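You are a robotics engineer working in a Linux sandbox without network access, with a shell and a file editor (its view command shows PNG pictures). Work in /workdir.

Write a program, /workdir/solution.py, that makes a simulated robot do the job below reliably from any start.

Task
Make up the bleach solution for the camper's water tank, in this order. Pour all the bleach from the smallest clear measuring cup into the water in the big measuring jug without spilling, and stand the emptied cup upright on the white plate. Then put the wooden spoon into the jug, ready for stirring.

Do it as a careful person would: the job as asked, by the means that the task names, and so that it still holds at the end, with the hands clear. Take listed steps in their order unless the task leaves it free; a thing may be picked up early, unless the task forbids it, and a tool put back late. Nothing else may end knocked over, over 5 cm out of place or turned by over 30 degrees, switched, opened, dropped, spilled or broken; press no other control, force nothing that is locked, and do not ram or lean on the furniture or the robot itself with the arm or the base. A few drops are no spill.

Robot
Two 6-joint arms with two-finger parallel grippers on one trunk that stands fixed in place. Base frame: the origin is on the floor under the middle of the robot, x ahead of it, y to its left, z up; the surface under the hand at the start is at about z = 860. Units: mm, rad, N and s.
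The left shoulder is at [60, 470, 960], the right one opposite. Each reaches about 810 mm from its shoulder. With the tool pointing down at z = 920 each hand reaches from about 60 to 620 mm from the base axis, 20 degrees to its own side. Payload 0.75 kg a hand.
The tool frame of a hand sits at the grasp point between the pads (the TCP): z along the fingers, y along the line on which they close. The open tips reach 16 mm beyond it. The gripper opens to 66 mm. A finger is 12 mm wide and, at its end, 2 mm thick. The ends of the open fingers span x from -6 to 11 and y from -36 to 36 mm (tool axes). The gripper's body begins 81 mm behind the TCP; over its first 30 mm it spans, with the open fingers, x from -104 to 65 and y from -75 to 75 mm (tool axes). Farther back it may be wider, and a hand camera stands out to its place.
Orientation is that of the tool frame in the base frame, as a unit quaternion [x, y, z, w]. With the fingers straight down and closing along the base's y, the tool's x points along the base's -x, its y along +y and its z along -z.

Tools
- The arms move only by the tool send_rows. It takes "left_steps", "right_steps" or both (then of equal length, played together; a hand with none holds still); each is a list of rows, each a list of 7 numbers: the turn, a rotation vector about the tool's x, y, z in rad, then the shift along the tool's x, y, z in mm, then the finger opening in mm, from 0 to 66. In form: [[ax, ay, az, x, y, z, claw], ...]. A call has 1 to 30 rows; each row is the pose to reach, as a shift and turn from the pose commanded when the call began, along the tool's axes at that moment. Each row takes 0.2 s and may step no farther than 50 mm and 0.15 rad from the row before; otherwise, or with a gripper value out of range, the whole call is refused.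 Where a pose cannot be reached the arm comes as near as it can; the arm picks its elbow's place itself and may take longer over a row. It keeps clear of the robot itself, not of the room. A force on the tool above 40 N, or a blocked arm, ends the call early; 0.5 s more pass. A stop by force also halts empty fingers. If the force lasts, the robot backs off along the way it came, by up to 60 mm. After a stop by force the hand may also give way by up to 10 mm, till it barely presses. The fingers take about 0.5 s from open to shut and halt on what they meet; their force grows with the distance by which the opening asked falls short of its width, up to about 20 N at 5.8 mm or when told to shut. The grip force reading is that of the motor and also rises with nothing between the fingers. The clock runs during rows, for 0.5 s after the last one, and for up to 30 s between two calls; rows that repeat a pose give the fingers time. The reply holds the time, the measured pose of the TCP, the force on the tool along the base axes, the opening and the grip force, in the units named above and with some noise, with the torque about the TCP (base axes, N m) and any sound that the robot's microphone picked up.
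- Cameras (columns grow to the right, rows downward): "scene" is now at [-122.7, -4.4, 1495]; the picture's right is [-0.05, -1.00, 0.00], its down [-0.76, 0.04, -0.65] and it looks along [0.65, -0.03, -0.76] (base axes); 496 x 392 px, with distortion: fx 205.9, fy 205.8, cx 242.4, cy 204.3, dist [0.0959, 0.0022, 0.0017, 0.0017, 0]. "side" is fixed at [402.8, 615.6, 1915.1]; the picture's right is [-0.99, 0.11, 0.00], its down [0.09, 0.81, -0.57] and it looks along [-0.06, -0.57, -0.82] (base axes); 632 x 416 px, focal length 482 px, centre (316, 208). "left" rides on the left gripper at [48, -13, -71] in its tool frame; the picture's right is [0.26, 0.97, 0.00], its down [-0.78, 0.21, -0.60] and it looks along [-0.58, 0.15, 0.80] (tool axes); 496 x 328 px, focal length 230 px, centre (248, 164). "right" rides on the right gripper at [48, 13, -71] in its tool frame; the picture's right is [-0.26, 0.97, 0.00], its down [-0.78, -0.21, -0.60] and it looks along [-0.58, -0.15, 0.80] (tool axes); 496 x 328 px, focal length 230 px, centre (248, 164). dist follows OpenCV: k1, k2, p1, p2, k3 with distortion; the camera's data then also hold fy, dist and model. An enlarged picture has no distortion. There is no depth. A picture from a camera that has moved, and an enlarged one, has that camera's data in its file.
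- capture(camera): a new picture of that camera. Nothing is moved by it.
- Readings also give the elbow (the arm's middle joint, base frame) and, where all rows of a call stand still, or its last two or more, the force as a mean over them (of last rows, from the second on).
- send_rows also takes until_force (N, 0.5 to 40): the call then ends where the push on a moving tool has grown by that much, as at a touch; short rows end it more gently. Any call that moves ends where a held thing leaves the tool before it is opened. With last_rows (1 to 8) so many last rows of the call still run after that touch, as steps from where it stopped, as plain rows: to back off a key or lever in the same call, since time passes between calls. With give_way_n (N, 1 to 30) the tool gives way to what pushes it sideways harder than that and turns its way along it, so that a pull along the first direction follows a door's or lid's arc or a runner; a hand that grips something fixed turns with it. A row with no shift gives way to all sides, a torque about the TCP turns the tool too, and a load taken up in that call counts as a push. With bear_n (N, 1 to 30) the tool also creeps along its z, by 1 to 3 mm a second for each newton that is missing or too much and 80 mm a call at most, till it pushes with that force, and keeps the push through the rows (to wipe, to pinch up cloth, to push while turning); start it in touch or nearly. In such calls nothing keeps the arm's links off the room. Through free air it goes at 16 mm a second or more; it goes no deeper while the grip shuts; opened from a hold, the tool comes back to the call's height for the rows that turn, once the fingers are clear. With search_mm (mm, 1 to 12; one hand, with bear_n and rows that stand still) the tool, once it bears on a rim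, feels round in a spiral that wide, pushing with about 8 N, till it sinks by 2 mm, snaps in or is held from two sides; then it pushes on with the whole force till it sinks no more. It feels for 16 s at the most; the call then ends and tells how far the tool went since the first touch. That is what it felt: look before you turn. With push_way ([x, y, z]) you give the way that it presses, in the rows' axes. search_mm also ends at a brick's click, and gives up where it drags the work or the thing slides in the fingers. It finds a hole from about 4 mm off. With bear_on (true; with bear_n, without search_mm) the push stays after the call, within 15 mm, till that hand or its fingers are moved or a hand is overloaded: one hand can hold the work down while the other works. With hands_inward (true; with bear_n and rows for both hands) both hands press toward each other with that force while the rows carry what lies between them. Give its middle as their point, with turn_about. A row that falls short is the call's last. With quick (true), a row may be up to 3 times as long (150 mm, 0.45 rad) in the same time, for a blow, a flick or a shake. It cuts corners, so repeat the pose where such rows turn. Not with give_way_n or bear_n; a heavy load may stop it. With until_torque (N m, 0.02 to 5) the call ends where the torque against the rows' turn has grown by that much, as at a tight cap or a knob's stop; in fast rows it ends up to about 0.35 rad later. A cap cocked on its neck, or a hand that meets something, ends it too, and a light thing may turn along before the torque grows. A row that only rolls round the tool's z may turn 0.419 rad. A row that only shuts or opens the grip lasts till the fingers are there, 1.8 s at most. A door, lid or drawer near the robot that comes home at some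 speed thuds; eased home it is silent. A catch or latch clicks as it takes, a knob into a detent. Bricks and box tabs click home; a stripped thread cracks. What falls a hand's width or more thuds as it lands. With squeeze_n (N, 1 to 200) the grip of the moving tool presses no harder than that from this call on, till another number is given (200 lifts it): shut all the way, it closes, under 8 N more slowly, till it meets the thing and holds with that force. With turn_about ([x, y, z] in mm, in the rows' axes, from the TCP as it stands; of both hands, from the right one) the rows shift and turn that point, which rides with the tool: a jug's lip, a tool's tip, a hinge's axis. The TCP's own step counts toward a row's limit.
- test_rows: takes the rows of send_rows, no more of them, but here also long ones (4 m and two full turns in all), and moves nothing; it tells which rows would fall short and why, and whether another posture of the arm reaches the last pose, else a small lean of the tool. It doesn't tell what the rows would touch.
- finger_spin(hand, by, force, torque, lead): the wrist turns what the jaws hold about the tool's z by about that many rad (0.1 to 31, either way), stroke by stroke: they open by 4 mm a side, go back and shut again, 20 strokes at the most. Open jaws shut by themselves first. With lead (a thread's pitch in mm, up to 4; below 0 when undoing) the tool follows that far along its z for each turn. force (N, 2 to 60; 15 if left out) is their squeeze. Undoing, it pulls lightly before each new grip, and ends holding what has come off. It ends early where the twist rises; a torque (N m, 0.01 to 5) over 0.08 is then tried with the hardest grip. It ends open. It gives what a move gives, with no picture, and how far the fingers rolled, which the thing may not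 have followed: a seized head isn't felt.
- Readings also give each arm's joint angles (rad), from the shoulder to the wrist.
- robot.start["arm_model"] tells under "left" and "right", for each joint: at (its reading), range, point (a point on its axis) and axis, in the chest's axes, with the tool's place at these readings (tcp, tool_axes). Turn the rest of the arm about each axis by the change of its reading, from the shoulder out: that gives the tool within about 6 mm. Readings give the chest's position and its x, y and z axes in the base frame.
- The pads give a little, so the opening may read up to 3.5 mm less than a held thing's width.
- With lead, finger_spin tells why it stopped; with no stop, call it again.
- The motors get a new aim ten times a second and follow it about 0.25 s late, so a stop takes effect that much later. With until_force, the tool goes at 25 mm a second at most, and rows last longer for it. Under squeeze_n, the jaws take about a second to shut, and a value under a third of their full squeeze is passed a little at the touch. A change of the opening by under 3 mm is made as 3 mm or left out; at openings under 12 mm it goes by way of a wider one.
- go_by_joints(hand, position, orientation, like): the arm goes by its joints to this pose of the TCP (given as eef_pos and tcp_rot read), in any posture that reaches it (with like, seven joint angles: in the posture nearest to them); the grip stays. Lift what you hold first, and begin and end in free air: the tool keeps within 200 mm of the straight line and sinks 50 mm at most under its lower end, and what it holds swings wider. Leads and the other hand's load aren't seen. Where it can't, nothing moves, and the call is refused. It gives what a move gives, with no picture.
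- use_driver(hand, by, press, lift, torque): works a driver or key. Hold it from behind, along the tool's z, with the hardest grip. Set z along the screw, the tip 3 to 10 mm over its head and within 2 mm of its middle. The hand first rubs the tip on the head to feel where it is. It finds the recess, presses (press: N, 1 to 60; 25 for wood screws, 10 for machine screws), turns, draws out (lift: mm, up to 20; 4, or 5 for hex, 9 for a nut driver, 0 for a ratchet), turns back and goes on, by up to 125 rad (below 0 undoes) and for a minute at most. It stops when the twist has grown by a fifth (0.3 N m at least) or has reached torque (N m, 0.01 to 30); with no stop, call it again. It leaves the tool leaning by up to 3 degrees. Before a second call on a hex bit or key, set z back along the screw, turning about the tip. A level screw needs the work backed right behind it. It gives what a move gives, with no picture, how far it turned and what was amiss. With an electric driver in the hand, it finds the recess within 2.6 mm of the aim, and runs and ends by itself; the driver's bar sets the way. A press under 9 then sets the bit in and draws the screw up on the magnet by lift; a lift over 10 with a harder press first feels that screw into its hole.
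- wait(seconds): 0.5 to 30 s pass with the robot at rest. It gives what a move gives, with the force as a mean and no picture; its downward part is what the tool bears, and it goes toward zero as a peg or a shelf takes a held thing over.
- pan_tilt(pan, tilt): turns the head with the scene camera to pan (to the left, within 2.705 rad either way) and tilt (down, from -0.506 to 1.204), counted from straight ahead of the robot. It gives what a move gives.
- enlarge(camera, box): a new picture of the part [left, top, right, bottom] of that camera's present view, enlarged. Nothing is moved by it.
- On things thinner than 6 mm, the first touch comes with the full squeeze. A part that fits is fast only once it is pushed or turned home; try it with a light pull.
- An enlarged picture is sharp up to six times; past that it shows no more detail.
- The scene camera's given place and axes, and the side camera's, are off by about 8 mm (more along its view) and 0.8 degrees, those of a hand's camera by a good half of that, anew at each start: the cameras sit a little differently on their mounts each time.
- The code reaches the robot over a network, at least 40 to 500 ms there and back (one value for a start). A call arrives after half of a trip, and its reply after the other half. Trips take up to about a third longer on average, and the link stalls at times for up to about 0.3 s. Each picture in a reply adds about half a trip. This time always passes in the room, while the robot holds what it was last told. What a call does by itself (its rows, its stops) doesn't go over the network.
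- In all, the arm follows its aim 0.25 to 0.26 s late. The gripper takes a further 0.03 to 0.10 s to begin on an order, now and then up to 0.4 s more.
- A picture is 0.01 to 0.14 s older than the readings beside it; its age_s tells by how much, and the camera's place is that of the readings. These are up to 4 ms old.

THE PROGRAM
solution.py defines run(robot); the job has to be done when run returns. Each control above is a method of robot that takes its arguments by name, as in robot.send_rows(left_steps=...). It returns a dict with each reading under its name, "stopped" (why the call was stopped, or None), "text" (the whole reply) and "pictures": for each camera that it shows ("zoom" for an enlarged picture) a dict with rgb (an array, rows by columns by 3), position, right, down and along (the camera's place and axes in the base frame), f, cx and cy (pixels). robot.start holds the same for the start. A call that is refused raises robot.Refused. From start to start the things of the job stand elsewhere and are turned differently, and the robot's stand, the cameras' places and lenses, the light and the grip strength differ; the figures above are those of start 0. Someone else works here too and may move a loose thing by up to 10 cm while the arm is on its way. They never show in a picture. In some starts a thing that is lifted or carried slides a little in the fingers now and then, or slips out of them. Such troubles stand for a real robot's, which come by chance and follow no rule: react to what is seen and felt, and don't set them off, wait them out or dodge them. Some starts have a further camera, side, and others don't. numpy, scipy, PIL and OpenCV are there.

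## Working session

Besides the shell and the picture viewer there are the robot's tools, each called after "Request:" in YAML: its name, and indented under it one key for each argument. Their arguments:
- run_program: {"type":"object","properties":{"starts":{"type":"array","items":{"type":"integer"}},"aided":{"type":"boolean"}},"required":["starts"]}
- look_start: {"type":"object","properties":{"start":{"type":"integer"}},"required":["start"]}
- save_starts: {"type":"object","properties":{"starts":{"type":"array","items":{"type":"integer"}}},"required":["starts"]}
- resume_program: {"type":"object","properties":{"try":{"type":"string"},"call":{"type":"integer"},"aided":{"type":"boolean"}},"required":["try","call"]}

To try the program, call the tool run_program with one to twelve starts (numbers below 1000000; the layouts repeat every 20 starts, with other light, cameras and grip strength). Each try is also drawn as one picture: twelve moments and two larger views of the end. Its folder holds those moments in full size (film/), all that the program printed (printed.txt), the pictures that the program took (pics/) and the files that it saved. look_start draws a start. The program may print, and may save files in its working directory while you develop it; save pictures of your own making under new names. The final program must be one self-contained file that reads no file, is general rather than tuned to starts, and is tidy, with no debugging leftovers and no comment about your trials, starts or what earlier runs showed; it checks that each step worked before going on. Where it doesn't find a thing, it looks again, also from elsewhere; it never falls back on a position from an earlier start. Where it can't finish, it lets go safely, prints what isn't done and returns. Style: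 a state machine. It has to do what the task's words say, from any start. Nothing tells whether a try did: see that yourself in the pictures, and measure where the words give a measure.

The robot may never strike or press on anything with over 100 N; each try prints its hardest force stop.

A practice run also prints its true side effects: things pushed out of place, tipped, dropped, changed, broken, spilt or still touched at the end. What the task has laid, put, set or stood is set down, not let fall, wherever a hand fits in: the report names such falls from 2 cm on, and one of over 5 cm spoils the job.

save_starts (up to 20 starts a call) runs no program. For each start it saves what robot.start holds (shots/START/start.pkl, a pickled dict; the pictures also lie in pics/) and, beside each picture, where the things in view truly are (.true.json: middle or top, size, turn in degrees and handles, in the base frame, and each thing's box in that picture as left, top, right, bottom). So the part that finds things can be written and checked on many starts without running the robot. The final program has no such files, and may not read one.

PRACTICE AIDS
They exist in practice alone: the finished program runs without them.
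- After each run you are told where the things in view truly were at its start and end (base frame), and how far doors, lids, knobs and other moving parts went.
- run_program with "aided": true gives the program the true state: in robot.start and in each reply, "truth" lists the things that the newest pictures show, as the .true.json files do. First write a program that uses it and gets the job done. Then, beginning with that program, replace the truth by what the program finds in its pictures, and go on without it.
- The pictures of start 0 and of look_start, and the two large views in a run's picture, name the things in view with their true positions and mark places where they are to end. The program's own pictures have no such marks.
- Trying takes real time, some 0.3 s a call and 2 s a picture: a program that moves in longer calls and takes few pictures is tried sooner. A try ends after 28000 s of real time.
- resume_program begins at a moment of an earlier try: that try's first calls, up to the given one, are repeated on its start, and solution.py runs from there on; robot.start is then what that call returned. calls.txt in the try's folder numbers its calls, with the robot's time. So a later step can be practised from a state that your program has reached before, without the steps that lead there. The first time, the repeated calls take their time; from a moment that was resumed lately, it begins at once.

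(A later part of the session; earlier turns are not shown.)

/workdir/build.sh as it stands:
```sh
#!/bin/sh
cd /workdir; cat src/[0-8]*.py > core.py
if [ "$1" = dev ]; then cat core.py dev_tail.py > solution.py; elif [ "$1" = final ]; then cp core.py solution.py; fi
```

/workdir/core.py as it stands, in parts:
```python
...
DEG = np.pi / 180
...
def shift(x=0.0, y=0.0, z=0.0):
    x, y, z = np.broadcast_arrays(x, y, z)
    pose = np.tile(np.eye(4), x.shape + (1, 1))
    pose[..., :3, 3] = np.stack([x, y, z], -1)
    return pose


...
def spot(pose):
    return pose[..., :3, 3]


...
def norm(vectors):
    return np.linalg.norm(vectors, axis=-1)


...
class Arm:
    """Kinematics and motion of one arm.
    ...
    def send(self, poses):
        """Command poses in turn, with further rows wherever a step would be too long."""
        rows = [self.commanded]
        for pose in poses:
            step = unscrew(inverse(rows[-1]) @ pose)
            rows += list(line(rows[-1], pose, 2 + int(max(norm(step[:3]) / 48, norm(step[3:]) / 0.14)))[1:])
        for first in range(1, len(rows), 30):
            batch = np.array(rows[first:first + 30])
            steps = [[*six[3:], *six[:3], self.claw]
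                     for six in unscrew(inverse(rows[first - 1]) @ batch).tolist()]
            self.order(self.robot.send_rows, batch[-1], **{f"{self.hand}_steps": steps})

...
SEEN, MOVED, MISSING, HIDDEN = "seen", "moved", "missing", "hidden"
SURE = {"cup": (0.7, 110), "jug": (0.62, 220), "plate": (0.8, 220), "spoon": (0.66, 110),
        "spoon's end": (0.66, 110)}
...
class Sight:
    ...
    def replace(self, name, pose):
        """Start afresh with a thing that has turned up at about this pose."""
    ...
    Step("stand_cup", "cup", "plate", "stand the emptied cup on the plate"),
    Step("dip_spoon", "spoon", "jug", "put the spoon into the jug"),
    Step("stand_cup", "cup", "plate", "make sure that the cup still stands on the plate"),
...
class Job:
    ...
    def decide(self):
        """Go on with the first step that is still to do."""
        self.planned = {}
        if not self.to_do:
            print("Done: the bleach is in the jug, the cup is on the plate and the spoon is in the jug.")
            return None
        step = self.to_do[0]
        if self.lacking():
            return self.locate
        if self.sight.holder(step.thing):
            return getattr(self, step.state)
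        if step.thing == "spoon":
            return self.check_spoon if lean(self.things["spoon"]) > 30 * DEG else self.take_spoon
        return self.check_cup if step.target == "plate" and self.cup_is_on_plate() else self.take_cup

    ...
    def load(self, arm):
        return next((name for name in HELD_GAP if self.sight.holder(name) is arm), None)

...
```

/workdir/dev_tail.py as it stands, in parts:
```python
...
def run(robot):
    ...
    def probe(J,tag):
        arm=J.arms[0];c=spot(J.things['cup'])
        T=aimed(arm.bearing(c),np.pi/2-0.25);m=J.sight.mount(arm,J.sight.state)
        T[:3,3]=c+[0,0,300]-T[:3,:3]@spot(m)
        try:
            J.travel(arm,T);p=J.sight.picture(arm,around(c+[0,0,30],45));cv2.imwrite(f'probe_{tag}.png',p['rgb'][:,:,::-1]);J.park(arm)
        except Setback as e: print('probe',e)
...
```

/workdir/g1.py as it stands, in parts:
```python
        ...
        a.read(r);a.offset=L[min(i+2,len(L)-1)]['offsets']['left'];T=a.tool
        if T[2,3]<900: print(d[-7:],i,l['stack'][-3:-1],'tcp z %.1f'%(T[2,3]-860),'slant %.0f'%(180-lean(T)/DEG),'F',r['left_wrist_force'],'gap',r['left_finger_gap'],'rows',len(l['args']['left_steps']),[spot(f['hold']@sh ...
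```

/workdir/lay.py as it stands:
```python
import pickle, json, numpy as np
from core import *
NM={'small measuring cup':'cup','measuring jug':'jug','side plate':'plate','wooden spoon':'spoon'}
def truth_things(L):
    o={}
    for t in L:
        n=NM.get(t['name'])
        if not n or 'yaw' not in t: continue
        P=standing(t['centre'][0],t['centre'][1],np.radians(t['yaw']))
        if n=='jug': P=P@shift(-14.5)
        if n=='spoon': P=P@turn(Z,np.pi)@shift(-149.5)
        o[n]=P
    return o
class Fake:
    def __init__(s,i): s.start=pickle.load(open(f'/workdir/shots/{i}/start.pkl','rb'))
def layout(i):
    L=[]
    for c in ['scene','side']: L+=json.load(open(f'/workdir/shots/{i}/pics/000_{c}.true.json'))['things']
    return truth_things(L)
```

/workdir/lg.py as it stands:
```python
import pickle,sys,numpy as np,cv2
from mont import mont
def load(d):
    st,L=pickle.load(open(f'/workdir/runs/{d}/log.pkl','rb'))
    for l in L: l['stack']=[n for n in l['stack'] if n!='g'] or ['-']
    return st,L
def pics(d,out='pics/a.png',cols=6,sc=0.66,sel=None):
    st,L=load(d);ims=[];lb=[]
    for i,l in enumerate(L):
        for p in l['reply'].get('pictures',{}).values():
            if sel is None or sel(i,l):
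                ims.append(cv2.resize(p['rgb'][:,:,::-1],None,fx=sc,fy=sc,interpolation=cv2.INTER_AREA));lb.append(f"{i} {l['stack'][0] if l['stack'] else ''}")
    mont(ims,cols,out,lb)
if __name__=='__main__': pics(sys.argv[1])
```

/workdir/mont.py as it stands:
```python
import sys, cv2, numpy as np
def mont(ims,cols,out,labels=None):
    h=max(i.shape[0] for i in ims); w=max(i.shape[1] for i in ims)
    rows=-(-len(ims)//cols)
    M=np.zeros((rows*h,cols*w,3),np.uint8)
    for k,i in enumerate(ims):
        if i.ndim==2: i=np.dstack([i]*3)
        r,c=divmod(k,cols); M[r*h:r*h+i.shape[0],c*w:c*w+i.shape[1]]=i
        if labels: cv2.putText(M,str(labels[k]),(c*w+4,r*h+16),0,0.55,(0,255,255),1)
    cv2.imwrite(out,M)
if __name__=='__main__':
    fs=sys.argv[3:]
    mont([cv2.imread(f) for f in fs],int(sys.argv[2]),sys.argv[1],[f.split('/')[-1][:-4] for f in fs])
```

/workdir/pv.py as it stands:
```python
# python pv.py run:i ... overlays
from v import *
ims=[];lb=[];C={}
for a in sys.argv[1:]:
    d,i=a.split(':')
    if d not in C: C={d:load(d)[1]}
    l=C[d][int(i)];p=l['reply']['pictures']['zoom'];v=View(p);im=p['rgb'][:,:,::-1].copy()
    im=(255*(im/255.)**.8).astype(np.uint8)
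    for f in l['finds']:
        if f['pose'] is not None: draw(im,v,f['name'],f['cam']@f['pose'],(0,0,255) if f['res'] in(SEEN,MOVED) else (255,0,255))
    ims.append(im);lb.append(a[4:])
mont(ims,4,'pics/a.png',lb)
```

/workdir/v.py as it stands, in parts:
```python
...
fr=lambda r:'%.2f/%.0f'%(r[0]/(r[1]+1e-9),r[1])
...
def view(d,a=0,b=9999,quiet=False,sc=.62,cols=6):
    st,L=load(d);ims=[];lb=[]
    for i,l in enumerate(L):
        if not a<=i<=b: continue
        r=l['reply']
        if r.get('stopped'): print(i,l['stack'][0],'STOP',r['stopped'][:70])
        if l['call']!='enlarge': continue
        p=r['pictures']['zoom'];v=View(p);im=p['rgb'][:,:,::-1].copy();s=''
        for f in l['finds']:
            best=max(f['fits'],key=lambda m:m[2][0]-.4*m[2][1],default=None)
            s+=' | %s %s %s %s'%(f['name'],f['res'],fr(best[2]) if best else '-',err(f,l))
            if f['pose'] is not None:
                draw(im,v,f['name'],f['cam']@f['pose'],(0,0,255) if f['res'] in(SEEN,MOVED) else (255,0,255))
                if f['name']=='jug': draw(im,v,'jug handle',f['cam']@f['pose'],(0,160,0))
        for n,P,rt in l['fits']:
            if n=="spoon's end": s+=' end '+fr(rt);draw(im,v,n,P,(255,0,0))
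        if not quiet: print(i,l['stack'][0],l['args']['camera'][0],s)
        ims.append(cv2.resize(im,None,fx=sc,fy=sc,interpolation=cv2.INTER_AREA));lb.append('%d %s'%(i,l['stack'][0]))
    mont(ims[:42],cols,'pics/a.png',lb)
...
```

Request:
run_program:
  starts: [110,112,115,118,119]
  aided: true

```text
start 110: the program ran to its end; ended at 126 s after 79 calls; force stops 0; side effects: none; picture: runs/011_start110/film.png
truly, at the start (base frame, mm): small measuring cup middle [559.0, -24.0, 891.0], turned 4.0 degrees; measuring jug middle [565.0, 100.0, 932.0], turned 0.0 degrees; side plate middle [530.0, -259.0, 870.0], turned -4.0 degrees; wooden spoon middle [450.0, 325.0, 868.0], turned 82.0 degrees; sponge middle [430.0, -600.0, 876.0]; inner sink cupboard door turn button middle [347.0, 429.0, 777.0], turned to 0.0 degrees (shut 0.0, open 90.0); outer sink cupboard door turn button middle [347.0, 601.0, 777.0], turned to 0.0 degrees (shut 0.0, open 90.0); tank cupboard door turn button middle [347.0, -256.0, 777.0], turned to 0.0 degrees (shut 0.0, open 90.0)
truly, at the end (base frame, mm): small measuring cup middle [531.0, -260.0, 897.0], turned -14.0 degrees; measuring jug middle [565.0, 100.0, 932.0], turned 0.0 degrees; side plate middle [530.0, -259.0, 870.0], turned -4.0 degrees; wooden spoon middle [513.0, 126.0, 995.0], turned -53.0 degrees; sponge middle [430.0, -600.0, 876.0]; inner sink cupboard door turn button middle [347.0, 429.0, 777.0], turned to 0.0 degrees (shut 0.0, open 90.0); outer sink cupboard door turn button middle [347.0, 601.0, 777.0], turned to 0.0 degrees (shut 0.0, open 90.0)
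truly, parts that move: inner sink cupboard door turn button turns from 0 (shut) to 90 (open) degrees: 0 at the start, 0 to 0 on the way, 0 at the end; outer sink cupboard door turn button turns from 0 (shut) to 90 (open) degrees: 0 at the start, 0 to 0 on the way, 0 at the end; tank cupboard door turn button turns from 0 (shut) to 90 (open) degrees: 0 at the start, 0 to 0 on the way, 0 at the end; pump cupboard door turn button turns from 0 (shut) to 90 (open) degrees: 0 at the start, 0 to 0 on the way, 0 at the end; water pump switch turns from 0 (shut) to 50 (open) degrees: -0 at the start, -0 to -0 on the way, -0 at the end; light switch turns from 0 (shut) to 50 (open) degrees: -0 at the start, -0 to -0 on the way, -0 at the end; battery switch turns from 0 (shut) to 90 (open) degrees: 90 at the start, 90 to 90 on the way, 90 at the end; tank test button slides from 0 (shut) to 4 (open) mm: -0 at the start, -0 to -0 on the way, -0 at the end
probe there is no clear way to move the hand
probe there is no clear way to move the hand
Done: the bleach is in the jug, the cup is on the plate and the spoon is in the jug.
cpu 17

start 112: the program ran to its end; ended at 136 s after 82 calls; force stops 0; side effects: none; picture: runs/011_start112/film.png
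truly, at the start (base frame, mm): small measuring cup middle [446.0, -179.0, 891.0], turned 137.0 degrees; measuring jug middle [442.0, 19.0, 932.0], turned -136.0 degrees; side plate middle [433.0, -391.0, 870.0], turned 176.0 degrees; wooden spoon middle [434.0, 204.0, 868.0], turned 5.0 degrees; sponge middle [380.0, -600.0, 876.0]; inner sink cupboard door turn button middle [297.0, 429.0, 777.0], turned to 0.0 degrees (shut 0.0, open 90.0); outer sink cupboard door turn button middle [297.0, 601.0, 777.0], turned to 0.0 degrees (shut 0.0, open 90.0); tank cupboard door turn button middle [297.0, -256.0, 777.0], turned to 0.0 degrees (shut 0.0, open 90.0); funnel middle [640.0, -580.0, 922.0], turned -70.0 degrees
truly, at the end (base frame, mm): small measuring cup middle [436.0, -393.0, 897.0], turned 130.0 degrees; measuring jug middle [442.0, 19.0, 932.0], turned -136.0 degrees; side plate middle [433.0, -391.0, 870.0], turned 176.0 degrees; wooden spoon middle [427.0, 1.0, 989.0], turned 51.0 degrees; sponge middle [380.0, -600.0, 876.0]; inner sink cupboard door turn button middle [297.0, 429.0, 777.0], turned to 0.0 degrees (shut 0.0, open 90.0); outer sink cupboard door turn button middle [297.0, 601.0, 777.0], turned to 0.0 degrees (shut 0.0, open 90.0)
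truly, parts that move: inner sink cupboard door turn button turns from 0 (shut) to 90 (open) degrees: 0 at the start, 0 to 0 on the way, 0 at the end; outer sink cupboard door turn button turns from 0 (shut) to 90 (open) degrees: 0 at the start, 0 to 0 on the way, 0 at the end; tank cupboard door turn button turns from 0 (shut) to 90 (open) degrees: 0 at the start, 0 to 0 on the way, 0 at the end; pump cupboard door turn button turns from 0 (shut) to 90 (open) degrees: 0 at the start, 0 to 0 on the way, 0 at the end; tank test button slides from 0 (shut) to 4 (open) mm: -0 at the start, -0 to -0 on the way, -0 at the end; light switch turns from 0 (shut) to 50 (open) degrees: -0 at the start, -0 to -0 on the way, -0 at the end
probe there is no clear way to move the hand
Done: the bleach is in the jug, the cup is on the plate and the spoon is in the jug.
cpu 18

start 115: the program ran to its end; ended at 165 s after 100 calls; force stops 0; side effects: none; picture: runs/011_start115/film.png
truly, at the start (base frame, mm): small measuring cup middle [497.0, -206.0, 891.0], turned -1.0 degrees; measuring jug middle [538.0, -58.0, 932.0], turned -53.0 degrees; side plate middle [499.0, -359.0, 870.0], turned -97.0 degrees; wooden spoon middle [477.0, 170.0, 868.0], turned -167.0 degrees; inner sink cupboard door turn button middle [347.0, 429.0, 777.0], turned to 0.0 degrees (shut 0.0, open 90.0); outer sink cupboard door turn button middle [347.0, 601.0, 777.0], turned to 0.0 degrees (shut 0.0, open 90.0); tank cupboard door turn button middle [346.0, -256.0, 777.0], turned to 0.0 degrees (shut 0.0, open 90.0)
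truly, at the end (base frame, mm): small measuring cup middle [501.0, -360.0, 897.0], turned -78.0 degrees; measuring jug middle [538.0, -58.0, 932.0], turned -53.0 degrees; side plate middle [499.0, -359.0, 870.0], turned -97.0 degrees; wooden spoon middle [552.0, -16.0, 990.0], turned -118.0 degrees; sponge middle [430.0, -600.0, 876.0]; inner sink cupboard door turn button middle [347.0, 429.0, 777.0], turned to 0.0 degrees (shut 0.0, open 90.0); outer sink cupboard door turn button middle [347.0, 601.0, 777.0], turned to 0.0 degrees (shut 0.0, open 90.0)
truly, parts that move: inner sink cupboard door turn button turns from 0 (shut) to 90 (open) degrees: 0 at the start, 0 to 0 on the way, 0 at the end; outer sink cupboard door turn button turns from 0 (shut) to 90 (open) degrees: 0 at the start, 0 to 0 on the way, 0 at the end; tank cupboard door turn button turns from 0 (shut) to 90 (open) degrees: 0 at the start, 0 to 0 on the way, 0 at the end; pump cupboard door turn button turns from 0 (shut) to 90 (open) degrees: 0 at the start, 0 to 0 on the way, 0 at the end; water pump switch turns from 0 (shut) to 50 (open) degrees: -0 at the start, -0 to -0 on the way, -0 at the end; light switch turns from 0 (shut) to 50 (open) degrees: -0 at the start, -0 to -0 on the way, -0 at the end; dial turns from 0 (shut) to 355 (open) degrees: 0 at the start, 0 to 0 on the way, 0 at the end; tank test button slides from 0 (shut) to 4 (open) mm: -0 at the start, -0 to -0 on the way, -0 at the end
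probe there is no clear way to move the hand
Done: the bleach is in the jug, the cup is on the plate and the spoon is in the jug.
cpu 21

start 118: the program ran to its end; ended at 173 s after 93 calls; force stops 0; side effects: none; picture: runs/011_start118/film.png
truly, at the start (base frame, mm): small measuring cup middle [477.0, -124.0, 891.0], turned 169.0 degrees; measuring jug middle [453.0, 51.0, 932.0], turned -74.0 degrees; side plate middle [426.0, -307.0, 870.0], turned 173.0 degrees; wooden spoon middle [522.0, 277.0, 868.0], turned -14.0 degrees; sponge middle [430.0, -550.0, 876.0]; inner sink cupboard door turn button middle [347.0, 479.0, 777.0], turned to 0.0 degrees (shut 0.0, open 90.0); outer sink cupboard door turn button middle [347.0, 651.0, 777.0], turned to 0.0 degrees (shut 0.0, open 90.0)
truly, at the end (base frame, mm): small measuring cup middle [425.0, -306.0, 897.0], turned 163.0 degrees; measuring jug middle [453.0, 51.0, 932.0], turned -74.0 degrees; side plate middle [426.0, -307.0, 870.0], turned 173.0 degrees; wooden spoon middle [480.0, 91.0, 991.0], turned -141.0 degrees; sponge middle [430.0, -550.0, 876.0]; inner sink cupboard door turn button middle [347.0, 479.0, 777.0], turned to 0.0 degrees (shut 0.0, open 90.0); outer sink cupboard door turn button middle [347.0, 651.0, 777.0], turned to 0.0 degrees (shut 0.0, open 90.0)
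truly, parts that move: inner sink cupboard door turn button turns from 0 (shut) to 90 (open) degrees: 0 at the start, 0 to 0 on the way, 0 at the end; outer sink cupboard door turn button turns from 0 (shut) to 90 (open) degrees: 0 at the start, 0 to 0 on the way, 0 at the end; tank cupboard door turn button turns from 0 (shut) to 90 (open) degrees: 0 at the start, 0 to 0 on the way, 0 at the end; pump cupboard door turn button turns from 0 (shut) to 90 (open) degrees: 0 at the start, 0 to 0 on the way, 0 at the end
probe there is no clear way to move the hand
Setback in take_spoon: the spoon has moved.
Done: the bleach is in the jug, the cup is on the plate and the spoon is in the jug.
cpu 19

start 119: the program ran to its end; ended at 136 s after 81 calls; force stops 0; side effects: none; picture: runs/011_start119/film.png
truly, at the start (base frame, mm): small measuring cup middle [366.0, -33.0, 891.0], turned -2.0 degrees; measuring jug middle [517.0, -21.0, 932.0], turned -9.0 degrees; side plate middle [397.0, -284.0, 870.0], turned -80.0 degrees; wooden spoon middle [409.0, 156.0, 868.0], turned 180.0 degrees; inner sink cupboard door turn button middle [297.0, 479.0, 777.0], turned to 0.0 degrees (shut 0.0, open 90.0); outer sink cupboard door turn button middle [297.0, 651.0, 777.0], turned to 0.0 degrees (shut 0.0, open 90.0); tank cupboard door turn button middle [296.0, -206.0, 777.0], turned to 0.0 degrees (shut 0.0, open 90.0)
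truly, at the end (base frame, mm): small measuring cup middle [398.0, -283.0, 897.0], turned 11.0 degrees; measuring jug middle [517.0, -21.0, 932.0], turned -9.0 degrees; side plate middle [397.0, -284.0, 870.0], turned -80.0 degrees; wooden spoon middle [521.0, 16.0, 988.0], turned -123.0 degrees; sponge middle [380.0, -550.0, 876.0]; inner sink cupboard door turn button middle [297.0, 479.0, 777.0], turned to 0.0 degrees (shut 0.0, open 90.0); outer sink cupboard door turn button middle [297.0, 651.0, 777.0], turned to 0.0 degrees (shut 0.0, open 90.0)
truly, parts that move: inner sink cupboard door turn button turns from 0 (shut) to 90 (open) degrees: 0 at the start, 0 to 0 on the way, 0 at the end; outer sink cupboard door turn button turns from 0 (shut) to 90 (open) degrees: 0 at the start, 0 to 0 on the way, 0 at the end; tank cupboard door turn button turns from 0 (shut) to 90 (open) degrees: 0 at the start, 0 to 0 on the way, 0 at the end; pump cupboard door turn button turns from 0 (shut) to 90 (open) degrees: 0 at the start, 0 to 0 on the way, 0 at the end; light switch turns from 0 (shut) to 50 (open) degrees: -0 at the start, -0 to -0 on the way, -0 at the end; water pump switch turns from 0 (shut) to 50 (open) degrees: -0 at the start, -0 to -0 on the way, -0 at the end; tank test button slides from 0 (shut) to 4 (open) mm: -0 at the start, -0 to -0 on the way, -0 at the end; battery switch turns from 0 (shut) to 90 (open) degrees: 90 at the start, 90 to 90 on the way, 90 at the end
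probe there is no clear way to move the hand
Done: the bleach is in the jug, the cup is on the plate and the spoon is in the jug.
cpu 17
```

```bash
cd /workdir && ls runs/011_*/probe* && python - <<'EOF'
import glob,cv2
from mont import mont
F=sorted(glob.glob('runs/011_*/probe*'))
mont([cv2.resize(cv2.imread(f),None,fx=.8,fy=.8) for f in F],4,'pics/b.png',[f[14:] for f in F])
EOF
```

```text
runs/011_start112/probe_b.png
runs/011_start115/probe_b.png
runs/011_start118/probe_b.png
runs/011_start119/probe_b.png
```

View /workdir/pics/b.png

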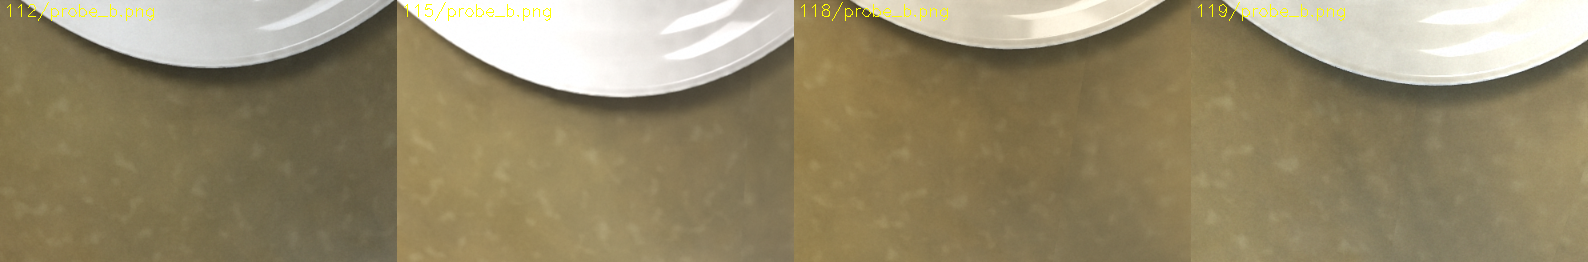

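```bash
cd /workdir && sed -i 's/np.pi\/2-0.25);m=/np.pi\/2+0.2);m=/; s/c+\[0,0,300\]/c+[-15,0,290]/' dev_tail.py && ./build.sh dev
```

```text
(no output)
```

Request:
run_program:
  starts: [120,133,139]
  aided: true

```text
start 120: the program ran to its end; ended at 144 s after 84 calls; force stops 0; side effects: none; picture: runs/012_start120/film.png
truly, at the start (base frame, mm): small measuring cup middle [387.0, -285.0, 891.0], turned -151.0 degrees; measuring jug middle [438.0, -99.0, 932.0], turned 75.0 degrees; side plate middle [480.0, -435.0, 870.0], turned -90.0 degrees; wooden spoon middle [415.0, 174.0, 868.0], turned -76.0 degrees; outer sink cupboard door turn button middle [297.0, 551.0, 777.0], turned to 0.0 degrees (shut 0.0, open 90.0); inner sink cupboard door turn button middle [297.0, 379.0, 777.0], turned to 0.0 degrees (shut 0.0, open 90.0); tank cupboard door turn button middle [296.0, -306.0, 777.0], turned to 0.0 degrees (shut 0.0, open 90.0)
truly, at the end (base frame, mm): small measuring cup middle [482.0, -439.0, 897.0], turned 174.0 degrees; measuring jug middle [438.0, -99.0, 932.0], turned 75.0 degrees; side plate middle [480.0, -435.0, 870.0], turned -90.0 degrees; wooden spoon middle [431.0, -74.0, 989.0], turned -97.0 degrees; sponge middle [380.0, -650.0, 876.0]; outer sink cupboard door turn button middle [297.0, 551.0, 777.0], turned to 0.0 degrees (shut 0.0, open 90.0); inner sink cupboard door turn button middle [297.0, 379.0, 777.0], turned to 0.0 degrees (shut 0.0, open 90.0); tank cupboard door turn button middle [296.0, -306.0, 777.0], turned to 0.0 degrees (shut 0.0, open 90.0)
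truly, parts that move: outer sink cupboard door turn button turns from 0 (shut) to 90 (open) degrees: 0 at the start, 0 to 0 on the way, 0 at the end; inner sink cupboard door turn button turns from 0 (shut) to 90 (open) degrees: 0 at the start, 0 to 0 on the way, 0 at the end; tank cupboard door turn button turns from 0 (shut) to 90 (open) degrees: 0 at the start, 0 to 0 on the way, 0 at the end; pump cupboard door turn button turns from 0 (shut) to 90 (open) degrees: 0 at the start, 0 to 0 on the way, 0 at the end; dial turns from 0 (shut) to 355 (open) degrees: 0 at the start, 0 to 0 on the way, 0 at the end
Done: the bleach is in the jug, the cup is on the plate and the spoon is in the jug.
cpu 16

start 133: the program ran to its end; ended at 156 s after 82 calls; force stops 0; side effects: none; picture: runs/012_start133/film.png
truly, at the start (base frame, mm): small measuring cup middle [524.0, -196.0, 891.0], turned -99.0 degrees; measuring jug middle [477.0, -71.0, 932.0], turned -9.0 degrees; side plate middle [433.0, -408.0, 870.0], turned 82.0 degrees; wooden spoon middle [389.0, 178.0, 868.0], turned 73.0 degrees; inner sink cupboard door turn button middle [297.0, 429.0, 777.0], turned to 0.0 degrees (shut 0.0, open 90.0); outer sink cupboard door turn button middle [297.0, 601.0, 777.0], turned to 0.0 degrees (shut 0.0, open 90.0); tank cupboard door turn button middle [296.0, -256.0, 777.0], turned to 0.0 degrees (shut 0.0, open 90.0)
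truly, at the end (base frame, mm): small measuring cup middle [435.0, -410.0, 897.0], turned -176.0 degrees; measuring jug middle [477.0, -71.0, 932.0], turned -9.0 degrees; side plate middle [433.0, -408.0, 870.0], turned 82.0 degrees; wooden spoon middle [450.0, -28.0, 993.0], turned -83.0 degrees; sponge middle [380.0, -600.0, 876.0]; inner sink cupboard door turn button middle [297.0, 429.0, 777.0], turned to 0.0 degrees (shut 0.0, open 90.0); outer sink cupboard door turn button middle [297.0, 601.0, 777.0], turned to 0.0 degrees (shut 0.0, open 90.0)
truly, parts that move: inner sink cupboard door turn button turns from 0 (shut) to 90 (open) degrees: 0 at the start, 0 to 0 on the way, 0 at the end; outer sink cupboard door turn button turns from 0 (shut) to 90 (open) degrees: 0 at the start, 0 to 0 on the way, 0 at the end; tank cupboard door turn button turns from 0 (shut) to 90 (open) degrees: 0 at the start, 0 to 0 on the way, 0 at the end; pump cupboard door turn button turns from 0 (shut) to 90 (open) degrees: 0 at the start, 0 to 0 on the way, 0 at the end; tank test button slides from 0 (shut) to 4 (open) mm: -0 at the start, -0 to -0 on the way, -0 at the end; light switch turns from 0 (shut) to 50 (open) degrees: -0 at the start, -0 to -0 on the way, -0 at the end; water pump switch turns from 0 (shut) to 50 (open) degrees: -0 at the start, -0 to -0 on the way, -0 at the end; battery switch turns from 0 (shut) to 90 (open) degrees: 90 at the start, 90 to 90 on the way, 90 at the end
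probe there is no clear way to move the hand
Done: the bleach is in the jug, the cup is on the plate and the spoon is in the jug.
cpu 15

start 139: the program ran to its end; ended at 125 s after 83 calls; force stops 0; side effects: none; picture: runs/012_start139/film.png
truly, at the start (base frame, mm): small measuring cup middle [366.0, -33.0, 891.0], turned -2.0 degrees; measuring jug middle [517.0, -21.0, 932.0], turned -9.0 degrees; side plate middle [397.0, -284.0, 870.0], turned -80.0 degrees; wooden spoon middle [409.0, 156.0, 868.0], turned 180.0 degrees; sponge middle [380.0, -550.0, 876.0]; inner sink cupboard door turn button middle [297.0, 479.0, 777.0], turned to 0.0 degrees (shut 0.0, open 90.0); outer sink cupboard door turn button middle [297.0, 651.0, 777.0], turned to 0.0 degrees (shut 0.0, open 90.0); funnel middle [640.0, -530.0, 922.0], turned -70.0 degrees
truly, at the end (base frame, mm): small measuring cup middle [397.0, -282.0, 897.0], turned -28.0 degrees; measuring jug middle [517.0, -21.0, 932.0], turned -9.0 degrees; side plate middle [397.0, -284.0, 870.0], turned -80.0 degrees; wooden spoon middle [518.0, 17.0, 988.0], turned -118.0 degrees; sponge middle [380.0, -550.0, 876.0]; inner sink cupboard door turn button middle [297.0, 479.0, 777.0], turned to 0.0 degrees (shut 0.0, open 90.0); outer sink cupboard door turn button middle [297.0, 651.0, 777.0], turned to 0.0 degrees (shut 0.0, open 90.0)
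truly, parts that move: inner sink cupboard door turn button turns from 0 (shut) to 90 (open) degrees: 0 at the start, 0 to 0 on the way, 0 at the end; outer sink cupboard door turn button turns from 0 (shut) to 90 (open) degrees: 0 at the start, 0 to 0 on the way, 0 at the end; pump cupboard door turn button turns from 0 (shut) to 90 (open) degrees: 0 at the start, 0 to 0 on the way, 0 at the end; tank cupboard door turn button turns from 0 (shut) to 90 (open) degrees: 0 at the start, 0 to 0 on the way, 0 at the end; light switch turns from 0 (shut) to 50 (open) degrees: -0 at the start, -0 to -0 on the way, -0 at the end; water pump switch turns from 0 (shut) to 50 (open) degrees: -0 at the start, -0 to -0 on the way, -0 at the end; tank test button slides from 0 (shut) to 4 (open) mm: -0 at the start, -0 to -0 on the way, -0 at the end; battery switch turns from 0 (shut) to 90 (open) degrees: 90 at the start, 90 to 90 on the way, 90 at the end
probe there is no clear way to move the hand
Done: the bleach is in the jug, the cup is on the plate and the spoon is in the jug.
cpu 16
```

```bash
cd /workdir && sed -i 's/^PROBE=1/PROBE=0/' dev_tail.py && python - <<'EOF'
import glob,cv2
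from mont import mont
F=sorted(glob.glob('runs/012_*/probe*'))
mont([cv2.resize(cv2.imread(f),None,fx=.8,fy=.8) for f in F],4,'pics/b.png',[f[14:] for f in F])
EOF
```

```text
(no output)
```

View /workdir/pics/b.png

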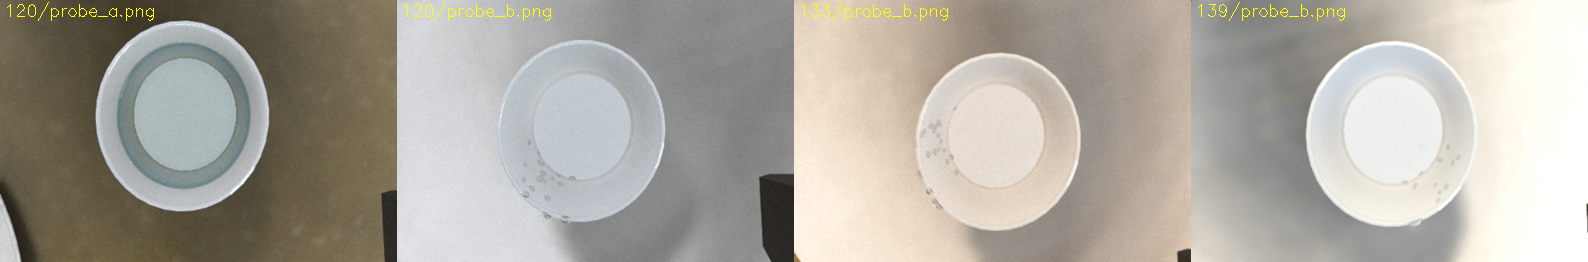

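```bash
cd /workdir && cat > n1.py <<'EOF'
from v import *
for d in sys.argv[1:]:
    st,L=load(d);s='';F=0;dip=[];ends=[]
    for i,l in enumerate(L):
        r=l['reply']
        for h in('left','right'):
            if h+'_wrist_force' in r and l['call']=='send_rows': F=max(F,(norm(np.array(r[h+'_wrist_force']))),)
        if r.get('stopped'): s+=f' [{i} STOP {r["stopped"][:40]}]'
        for f in l['finds']:
            best=max(f['fits'],key=lambda m:m[2][0]-.4*m[2][1],default=None)
            if f['had'] and f['res'] in(MISSING,MOVED): s+=f" [{i} {l['stack'][0]} {l['args']['camera'][0]} {f['name']} {f['res']} {fr(best[2])}]"
            if not f['had'] and (f['res']!=MOVED or best[2][0]/best[2][1]<SURE[f['name']][0]+.06): s+=f" [{i} survey {l['args']['camera'][0]} {f['name']} {f['res']} {fr(best[2]) if best else ''}]"
            if f['name']=='spoon' and l['stack'][0]=='dip_spoon': dip.append(l['args']['camera'][0]+f['res'][0]+str((np.array(l['truth']['spoon']['centre'])-spot(f['pose']@shift(149.5,0,8))).round().astype(int).tolist()).replace(' ',''))
        e=[fr(rt) for n,P,rt in l['fits'] if n=="spoon's end"]
        if e: ends.append(('PRE' if l['stack'][0]=='take_cup' else '')+l['args']['camera'][0]+max(e))
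    print(d[9:],'F%.0f'%F,s,'\n    ',dip[-1],' '.join(ends))
EOF
python n1.py $(ls runs | grep -E '^01[012]')
```

```text
100 F19  [37 stand_cup r cup moved 0.92/210] [52 take_spoon l spoon missing 0.73/77] [53 take_spoon s spoon moved 0.79/639] [74 dip_spoon s spoon missing 0.41/420] [81 dip_spoon s spoon missing 0.59/345] 
     ls[5,-4,-5] l0.74/175
101 F27  
     ss[0,-2,2] l0.79/154
102 F33  
     ss[-2,2,3] l0.63/268 s0.91/142
103 F31  
     ss[-1,1,1] l0.79/218
104 F31  [18 pour r cup moved 0.90/212] [38 stand_cup r cup moved 0.90/213] [53 take_spoon l spoon moved 0.83/383] [54 take_spoon l spoon moved 0.83/381] 
     ss[-2,0,2] l0.76/128 s0.92/231
105 F28  [10 take_cup r cup missing 0.87/73] 
     ss[-1,3,3] s0.91/207
106 F24  
     ss[4,7,2] l0.73/247
107 F30  [18 pour r cup moved 0.77/209] [22 pour r cup moved 0.83/162] [54 take_spoon l spoon moved 0.91/354] 
     ss[1,0,4] l0.72/147 s0.92/232
108 F32  [34 stand_cup r cup moved 0.77/207] 
     ls[-10,-1,8] l0.79/262
109 F33  [69 take_spoon l spoon moved 0.78/437] 
     ss[-4,3,0] l0.69/224
11 F28  
     ss[-4,-3,5] l0.69/257
116 F29  [64 dip_spoon s spoon missing 0.26/595] [68 dip_spoon s spoon missing 0.07/572] [72 dip_spoon s spoon missing 0.07/490] 
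     ls[-14,-19,16] l0.50/134 s0.91/224
110 F35  
     ss[-2,3,3] l0.86/169
112 F23  [38 stand_cup r cup moved 0.95/183] 
     ss[-1,7,-1] l0.88/167
115 F33  
     ss[0,0,0] l0.63/210 s0.84/265
118 F27  [54 take_spoon l spoon moved 0.75/399] 
     ss[0,-2,3] l0.87/145
119 F24  
     ss[-3,0,0] l0.71/217
120 F25  
     ss[0,-3,0] l0.82/181
133 F23  
     ss[6,3,-1] l0.74/167
139 F24  
     ss[0,2,-1] l0.68/229
```

```bash
cd /workdir && python v.py 010_start116 54 76 | cut -c1-200; python v.py 010_start11 44 62 | cut -c1-200;  python pv.py 010_start116:57 010_start116:59 010_start116:64 010_start116:65 010_start116:68 010_start100:74 010_start100:81 010_start11:52 2>&1 | tail -1; cp pics/a.png pics/b.png
```

```text
54 take_spoon l  | spoon seen 0.91/274 e[ 1. -4. -0.] 0
56 take_spoon l  | spoon seen 0.90/240 e[ 2. -4. -0.] -0
60 dip_spoon s  | spoon seen 0.87/590 te[-3.  3.  2.] h[-1. -0.  8.] 9/1
61 dip_spoon s  | jug seen 0.69/509 e[ 1. -3.  0.] -0
64 dip_spoon s  | spoon missing 0.26/595 te[-11. -17.  13.] h[-1. -0.  8.] 100/95 | jug seen 0.63/489 e[ 1. -3.  0.] -0
65 dip_spoon l  | spoon seen 0.53/240 te[-13. -19.  15.] h[1. 1. 8.] 101/95 | jug hidden 0.00/0 e[ 1. -3.  0.] -0
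66 dip_spoon s  | jug seen 0.64/489 e[ 1. -3.  0.] -0
68 dip_spoon s  | spoon missing 0.07/572 te[-14. -18.  14.] h[1. 1. 8.] 100/94 | jug seen 0.65/489 e[ 1. -3.  0.] -0
69 dip_spoon l  | spoon seen 0.57/247 te[-14. -18.  15.] h[1. 1. 8.] 100/94 | jug hidden 0.00/0 e[ 0. -3.  0.] -0
70 dip_spoon s  | jug seen 0.65/489 e[ 0. -3.  0.] -0
72 dip_spoon s  | spoon missing 0.07/490 te[-14. -19.  15.] h[1. 1. 8.] 100/95 | jug seen 0.69/490 e[ 0. -3.  0.] -0
73 dip_spoon l  | spoon seen 0.53/255 te[-14. -19.  16.] h[2. 1. 8.] 100/95 | jug hidden 0.00/0 e[ 0. -3.  0.] -0
74 dip_spoon s  | jug seen 0.68/496 e[ 0. -3.  0.] -0
45 check_cup r  | cup seen 0.78/234 e[-7. 10.  0.] | plate seen 0.96/273 e[-6. 11.  0.]
48 take_spoon l  | spoon seen 0.82/493 e[-7.  9. -0.] 1 | jug seen 0.93/222 e[-3.  8. -0.] 1
50 take_spoon l  | spoon seen 0.89/298 e[-1.  5.  0.] 0 | jug seen 0.89/250 e[ 0.  5. -0.] 1
52 take_spoon l  | spoon hidden 0.92/113 e[ -6. -39.   5.] 0
53 take_spoon s  | spoon hidden 0.94/49 e[ -6. -39.   5.] 0
60 locate s 
61 locate s  | spoon moved 0.85/502 e[-1.  3.  5.] 0
KeyError: 'zoom'
```

```bash
cd /workdir && python pv.py 010_start116:60 010_start116:64 010_start116:65 010_start116:68 010_start100:74 010_start100:81 010_start11:52 010_start11:53 2>&1 | tail -1; cp pics/a.png pics/b.png; python - <<'EOF'
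from v import *
st,L=load('010_start116')
for i in (60,64,68):
    print(i,L[i]['truth']['spoon'],[(fr(m[2])) for m in L[i]['finds'][0]['fits']],L[i]['offsets']['left']/DEG*10)
EOF
```

```text
60 {'name': 'wooden spoon', 'centre': [452.0, 310.0, 1079.0], 'size': [299.0, 48.0, 16.0], 'yaw': -80.0, 'tilt': 1, 'foot_top_z': [1070.0, 1088.0], 'handles': [[442.0, 368.0, 1078.0]]} ['0.87/590', '0.68/589', '0.68/586', '0.87/590'] [ -0.  -5.  15. -19. -19. -11.]
64 {'name': 'wooden spoon', 'centre': [565.0, 68.0, 1179.0], 'size': [299.0, 48.0, 16.0], 'yaw': -139.0, 'tilt': 95, 'foot_top_z': [1030.0, 1328.0], 'handles': [[581.0, 81.0, 1235.0]]} ['0.26/595'] [ -1.  -5.  16. -19. -20. -12.]
68 {'name': 'wooden spoon', 'centre': [559.0, 65.0, 1183.0], 'size': [299.0, 48.0, 16.0], 'yaw': -141.0, 'tilt': 94, 'foot_top_z': [1034.0, 1333.0], 'handles': [[574.0, 76.0, 1240.0]]} ['0.07/572'] [ -5.  -4.  16. -17. -22. -22.]
```

View /workdir/pics/b.png

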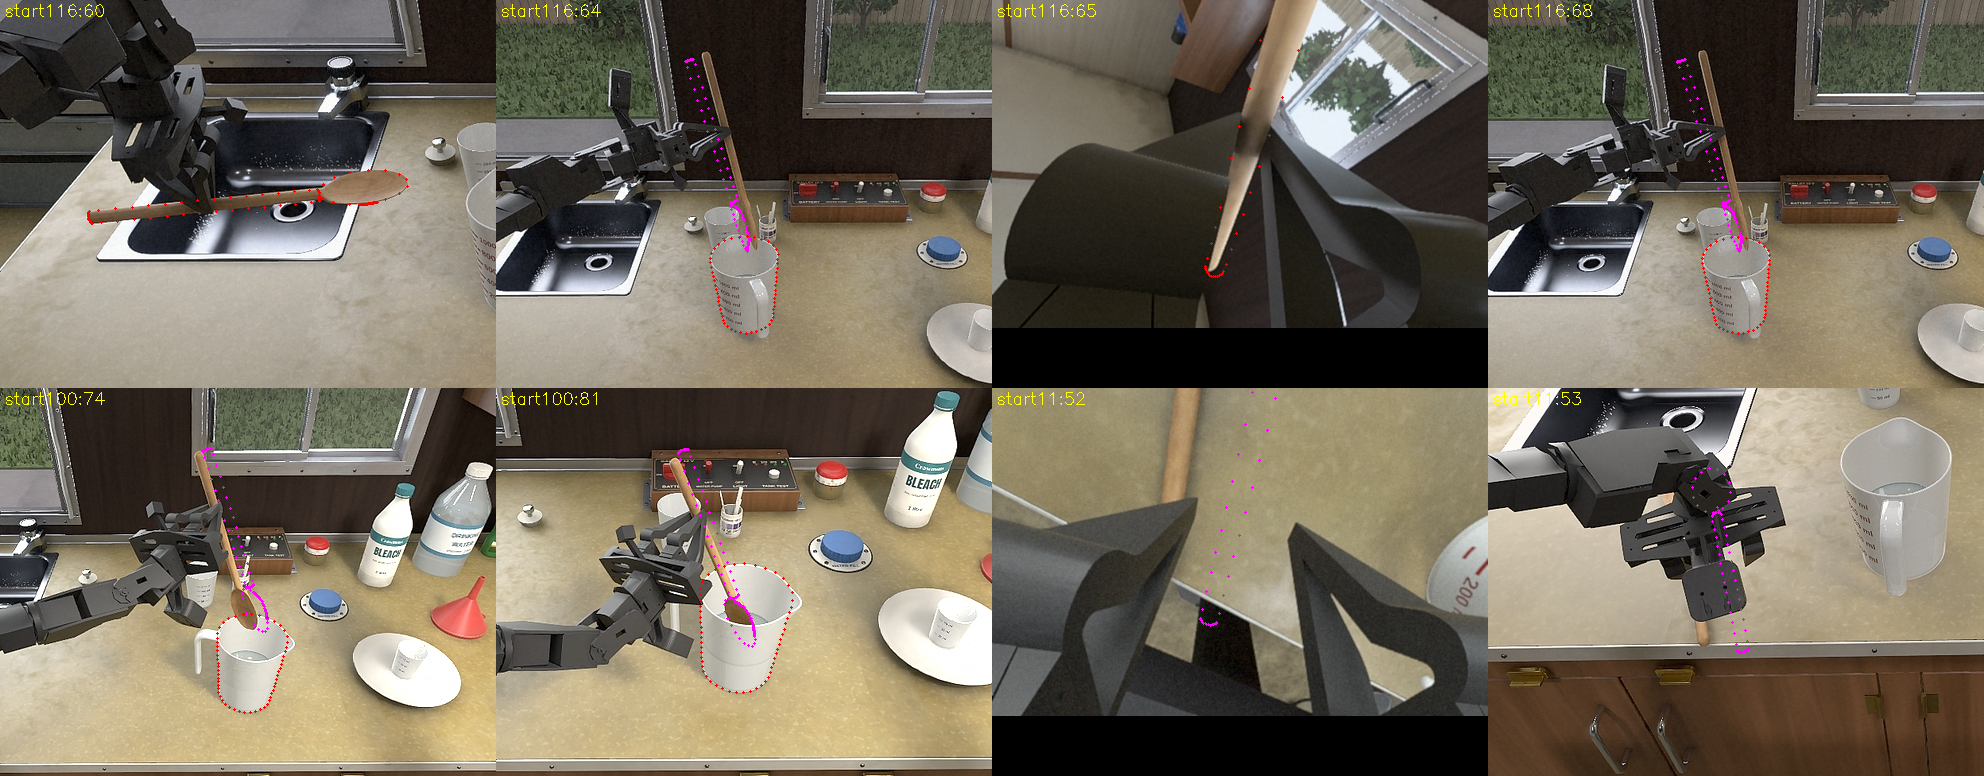

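```bash
cd /workdir && cat > n2.py <<'EOF'
from v import *
np.set_printoptions(precision=1)
def axerr(P,t):
    c=np.array(t['centre']);h=np.array(t['handles'][0]);u=(h-c)/norm(h-c)
    tip=c-149.5*u
    return (c+55*u-spot(P@shift(204.5,0,7))),(tip-spot(P@shift(0,0,8)))
for d in sys.argv[1:]:
    st,L=load(d);q=None;out=[]
    for i,l in enumerate(L):
        r=l['reply']
        if 'left_joint angles' in r: qq=np.array(r['left_joint angles'])[Arm.JOINTS]
        if l['stack'][0]=='dip_spoon' and l['call']=='enlarge' and l['finds'][0]['name']=='spoon':
            out.append((qq,axerr(l['things']['spoon'],l['truth']['spoon']),axerr(l['finds'][0]['pose'],l['truth']['spoon']),l['finds'][0]['res'][0]+l['args']['camera'][0]))
    k=next(j for j,o in enumerate(out) if np.abs(o[0]-out[0][0]).max()>.3)
    print(d[9:],'dq',out[k][0]-out[0][0],'lift %.0f'%norm(out[k-1][2][0]),'top before',out[k][1][0].round(),'after',out[k][2][0].round(),out[k][3],'last tip',out[-1][2][1].round())
EOF
python n2.py $(ls runs | grep -E '^01[012]')
```

```text
100 dq [ 0.6  0.4 -0.2 -2.2 -1.2  0.3] lift 11 top before [13.  5. -5.] after [13.  5. -5.] ms last tip [ 5. -6. -4.]
101 dq [ 0.6  0.2 -0.1 -1.8 -1.  -0.5] lift 4 top before [ 4.  2. -8.] after [ 0. -4. -1.] ss last tip [-7.  1. -1.]
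102 dq [ 0.1  0.2 -0.2  1.5 -0.9  1. ] lift 5 top before [1. 4. 5.] after [0. 3. 5.] ss last tip [-2.  4.  2.]
103 dq [ 0.6 -0.1  0.5 -2.1 -0.8  1.4] lift 2 top before [-2. -2.  5.] after [0. 2. 1.] ss last tip [-3.  2.  0.]
104 dq [ 0.5  0.  -0.  -1.2 -0.9 -1.5] lift 2 top before [ 1.  4. -4.] after [-1. -1.  1.] ss last tip [-7.  3.  1.]
105 dq [ 0.5 -0.1  0.1  0.6 -0.5  3.1] lift 7 top before [ 1.  3. -1.] after [-2.  3.  0.] ss last tip [-1.  6.  2.]
106 dq [-0.1 -0.2  0.7  2.4 -1.  -2.5] lift 6 top before [3. 6. 7.] after [4. 6. 2.] ss last tip [ 7. 11.  1.]
107 dq [ 0.2 -0.  -0.1 -0.9 -0.6 -2.7] lift 1 top before [5. 4. 1.] after [3. 1. 2.] ss last tip [-7. -2.  5.]
108 dq [ 0.8 -0.1  0.2 -0.7 -0.7  2.5] lift 6 top before [-5. -3.  5.] after [-4.  0.  8.] ss last tip [-21.   3.   9.]
109 dq [ 0.5 -0.1  0.5 -2.3 -1.3  0.6] lift 8 top before [-2.  6. -5.] after [-2.  5. -1.] ss last tip [-8.  6. -0.]
11 dq [ 0.2  0.2 -0.5  0.6 -0.6  1.5] lift 4 top before [-4. -2. -0.] after [-3. -1.  4.] ss last tip [-2. -1.  6.]
116 dq [ 0.1  0.3 -0.1  1.8 -1.  -3.5] lift 6 top before [-10. -18.  13.] after [-10. -18.  13.] ms last tip [-15.  -7.  13.]
110 dq [ 0.5  0.2 -0.1 -1.6 -0.4 -3.1] lift 2 top before [-2.  3.  2.] after [-2.  2.  6.] ss last tip [-9. -3.  3.]
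112 dq [ 0.1 -0.   0.1  1.  -1.2  0.9] lift 7 top before [6. 7. 4.] after [4. 7. 2.] ss last tip [-6. 14. -2.]
115 dq [ 0.4  0.1  0.1 -1.6 -1.4 -0.2] lift 3 top before [ 3.  5. -1.] after [ 0.  1. -2.] ss last tip [-4.  4. -1.]
118 dq [ 0.4  0.1 -0.5 -0.2 -0.1 -2.6] lift 2 top before [-2. -0. -2.] after [-1. -2.  3.] ss last tip [-4.  1.  3.]
119 dq [-0.1  0.1  0.3  2.7 -0.8 -2.8] lift 5 top before [-1.  6.  7.] after [-3.  2.  3.] ss last tip [-1.  2. -1.]
120 dq [ 0.4  0.2  0.1 -2.1 -1.3  0. ] lift 3 top before [11.  5.  1.] after [ 1. -2.  1.] ss last tip [-2. -1. -1.]
133 dq [ 0.2 -0.   0.3 -1.6 -1.2 -3.3] lift 3 top before [-0. -5. -3.] after [5. 3. 1.] ss last tip [ 4.  6. -2.]
139 dq [-0.1  0.1  0.2  2.7 -0.8 -2.9] lift 5 top before [0. 6. 6.] after [-2.  3.  3.] ss last tip [ 1.  5. -2.]
```

```bash
cd /workdir && python v.py 010_start108 56 76 | cut -c1-200; python - <<'EOF'
from v import *
st,L=load('010_start108')
print(' '.join(f'010_start108:{i}' for i,l in enumerate(L) if l['stack'][0]=='dip_spoon' and l['call']=='enlarge' and l['finds'][0]['name']=='spoon'),file=open('sel.txt','w'))
EOF
python pv.py $(cat sel.txt); cp pics/a.png pics/b.png
```

```text
58 dip_spoon s  | spoon seen 0.88/151 te[-5. -3.  1.] h[ 2. -0. 13.] 1/0
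59 dip_spoon s  | jug seen 0.76/501 e[3. 1. 0.] -1
61 dip_spoon s  | spoon seen 0.84/226 te[-6. -1.  7.] h[ 2. -0. 14.] 82/82 | jug seen 0.69/446 e[3. 1. 0.] -1
62 dip_spoon s  | jug seen 0.71/446 e[3. 1. 0.] -1
64 dip_spoon s  | spoon seen 0.91/124 te[-6. -0.  8.] h[ 2. -0. 14.] 84/84 | jug seen 0.69/440 e[3. 1. 0.] -1
65 dip_spoon s  | jug seen 0.72/452 e[3. 1. 0.] -1
67 dip_spoon s  | spoon hidden 0.71/9 te[-6. -1.  6.] h[ 2. -0. 14.] 84/84 | jug seen 0.90/188 e[3. 1. 0.] -1
68 dip_spoon l  | spoon seen 0.69/280 te[-10.  -1.   8.] h[ 3. -0. 14.] 85/84 | jug hidden 0.53/136 e[3. 1. 0.] -1
69 dip_spoon s  | jug seen 0.91/192 e[4. 1. 0.] -1
73 check_spoon l  end 0.79/262
76 check_spoon s  | jug seen 0.73/476 e[3. 1. 0.] -1
```

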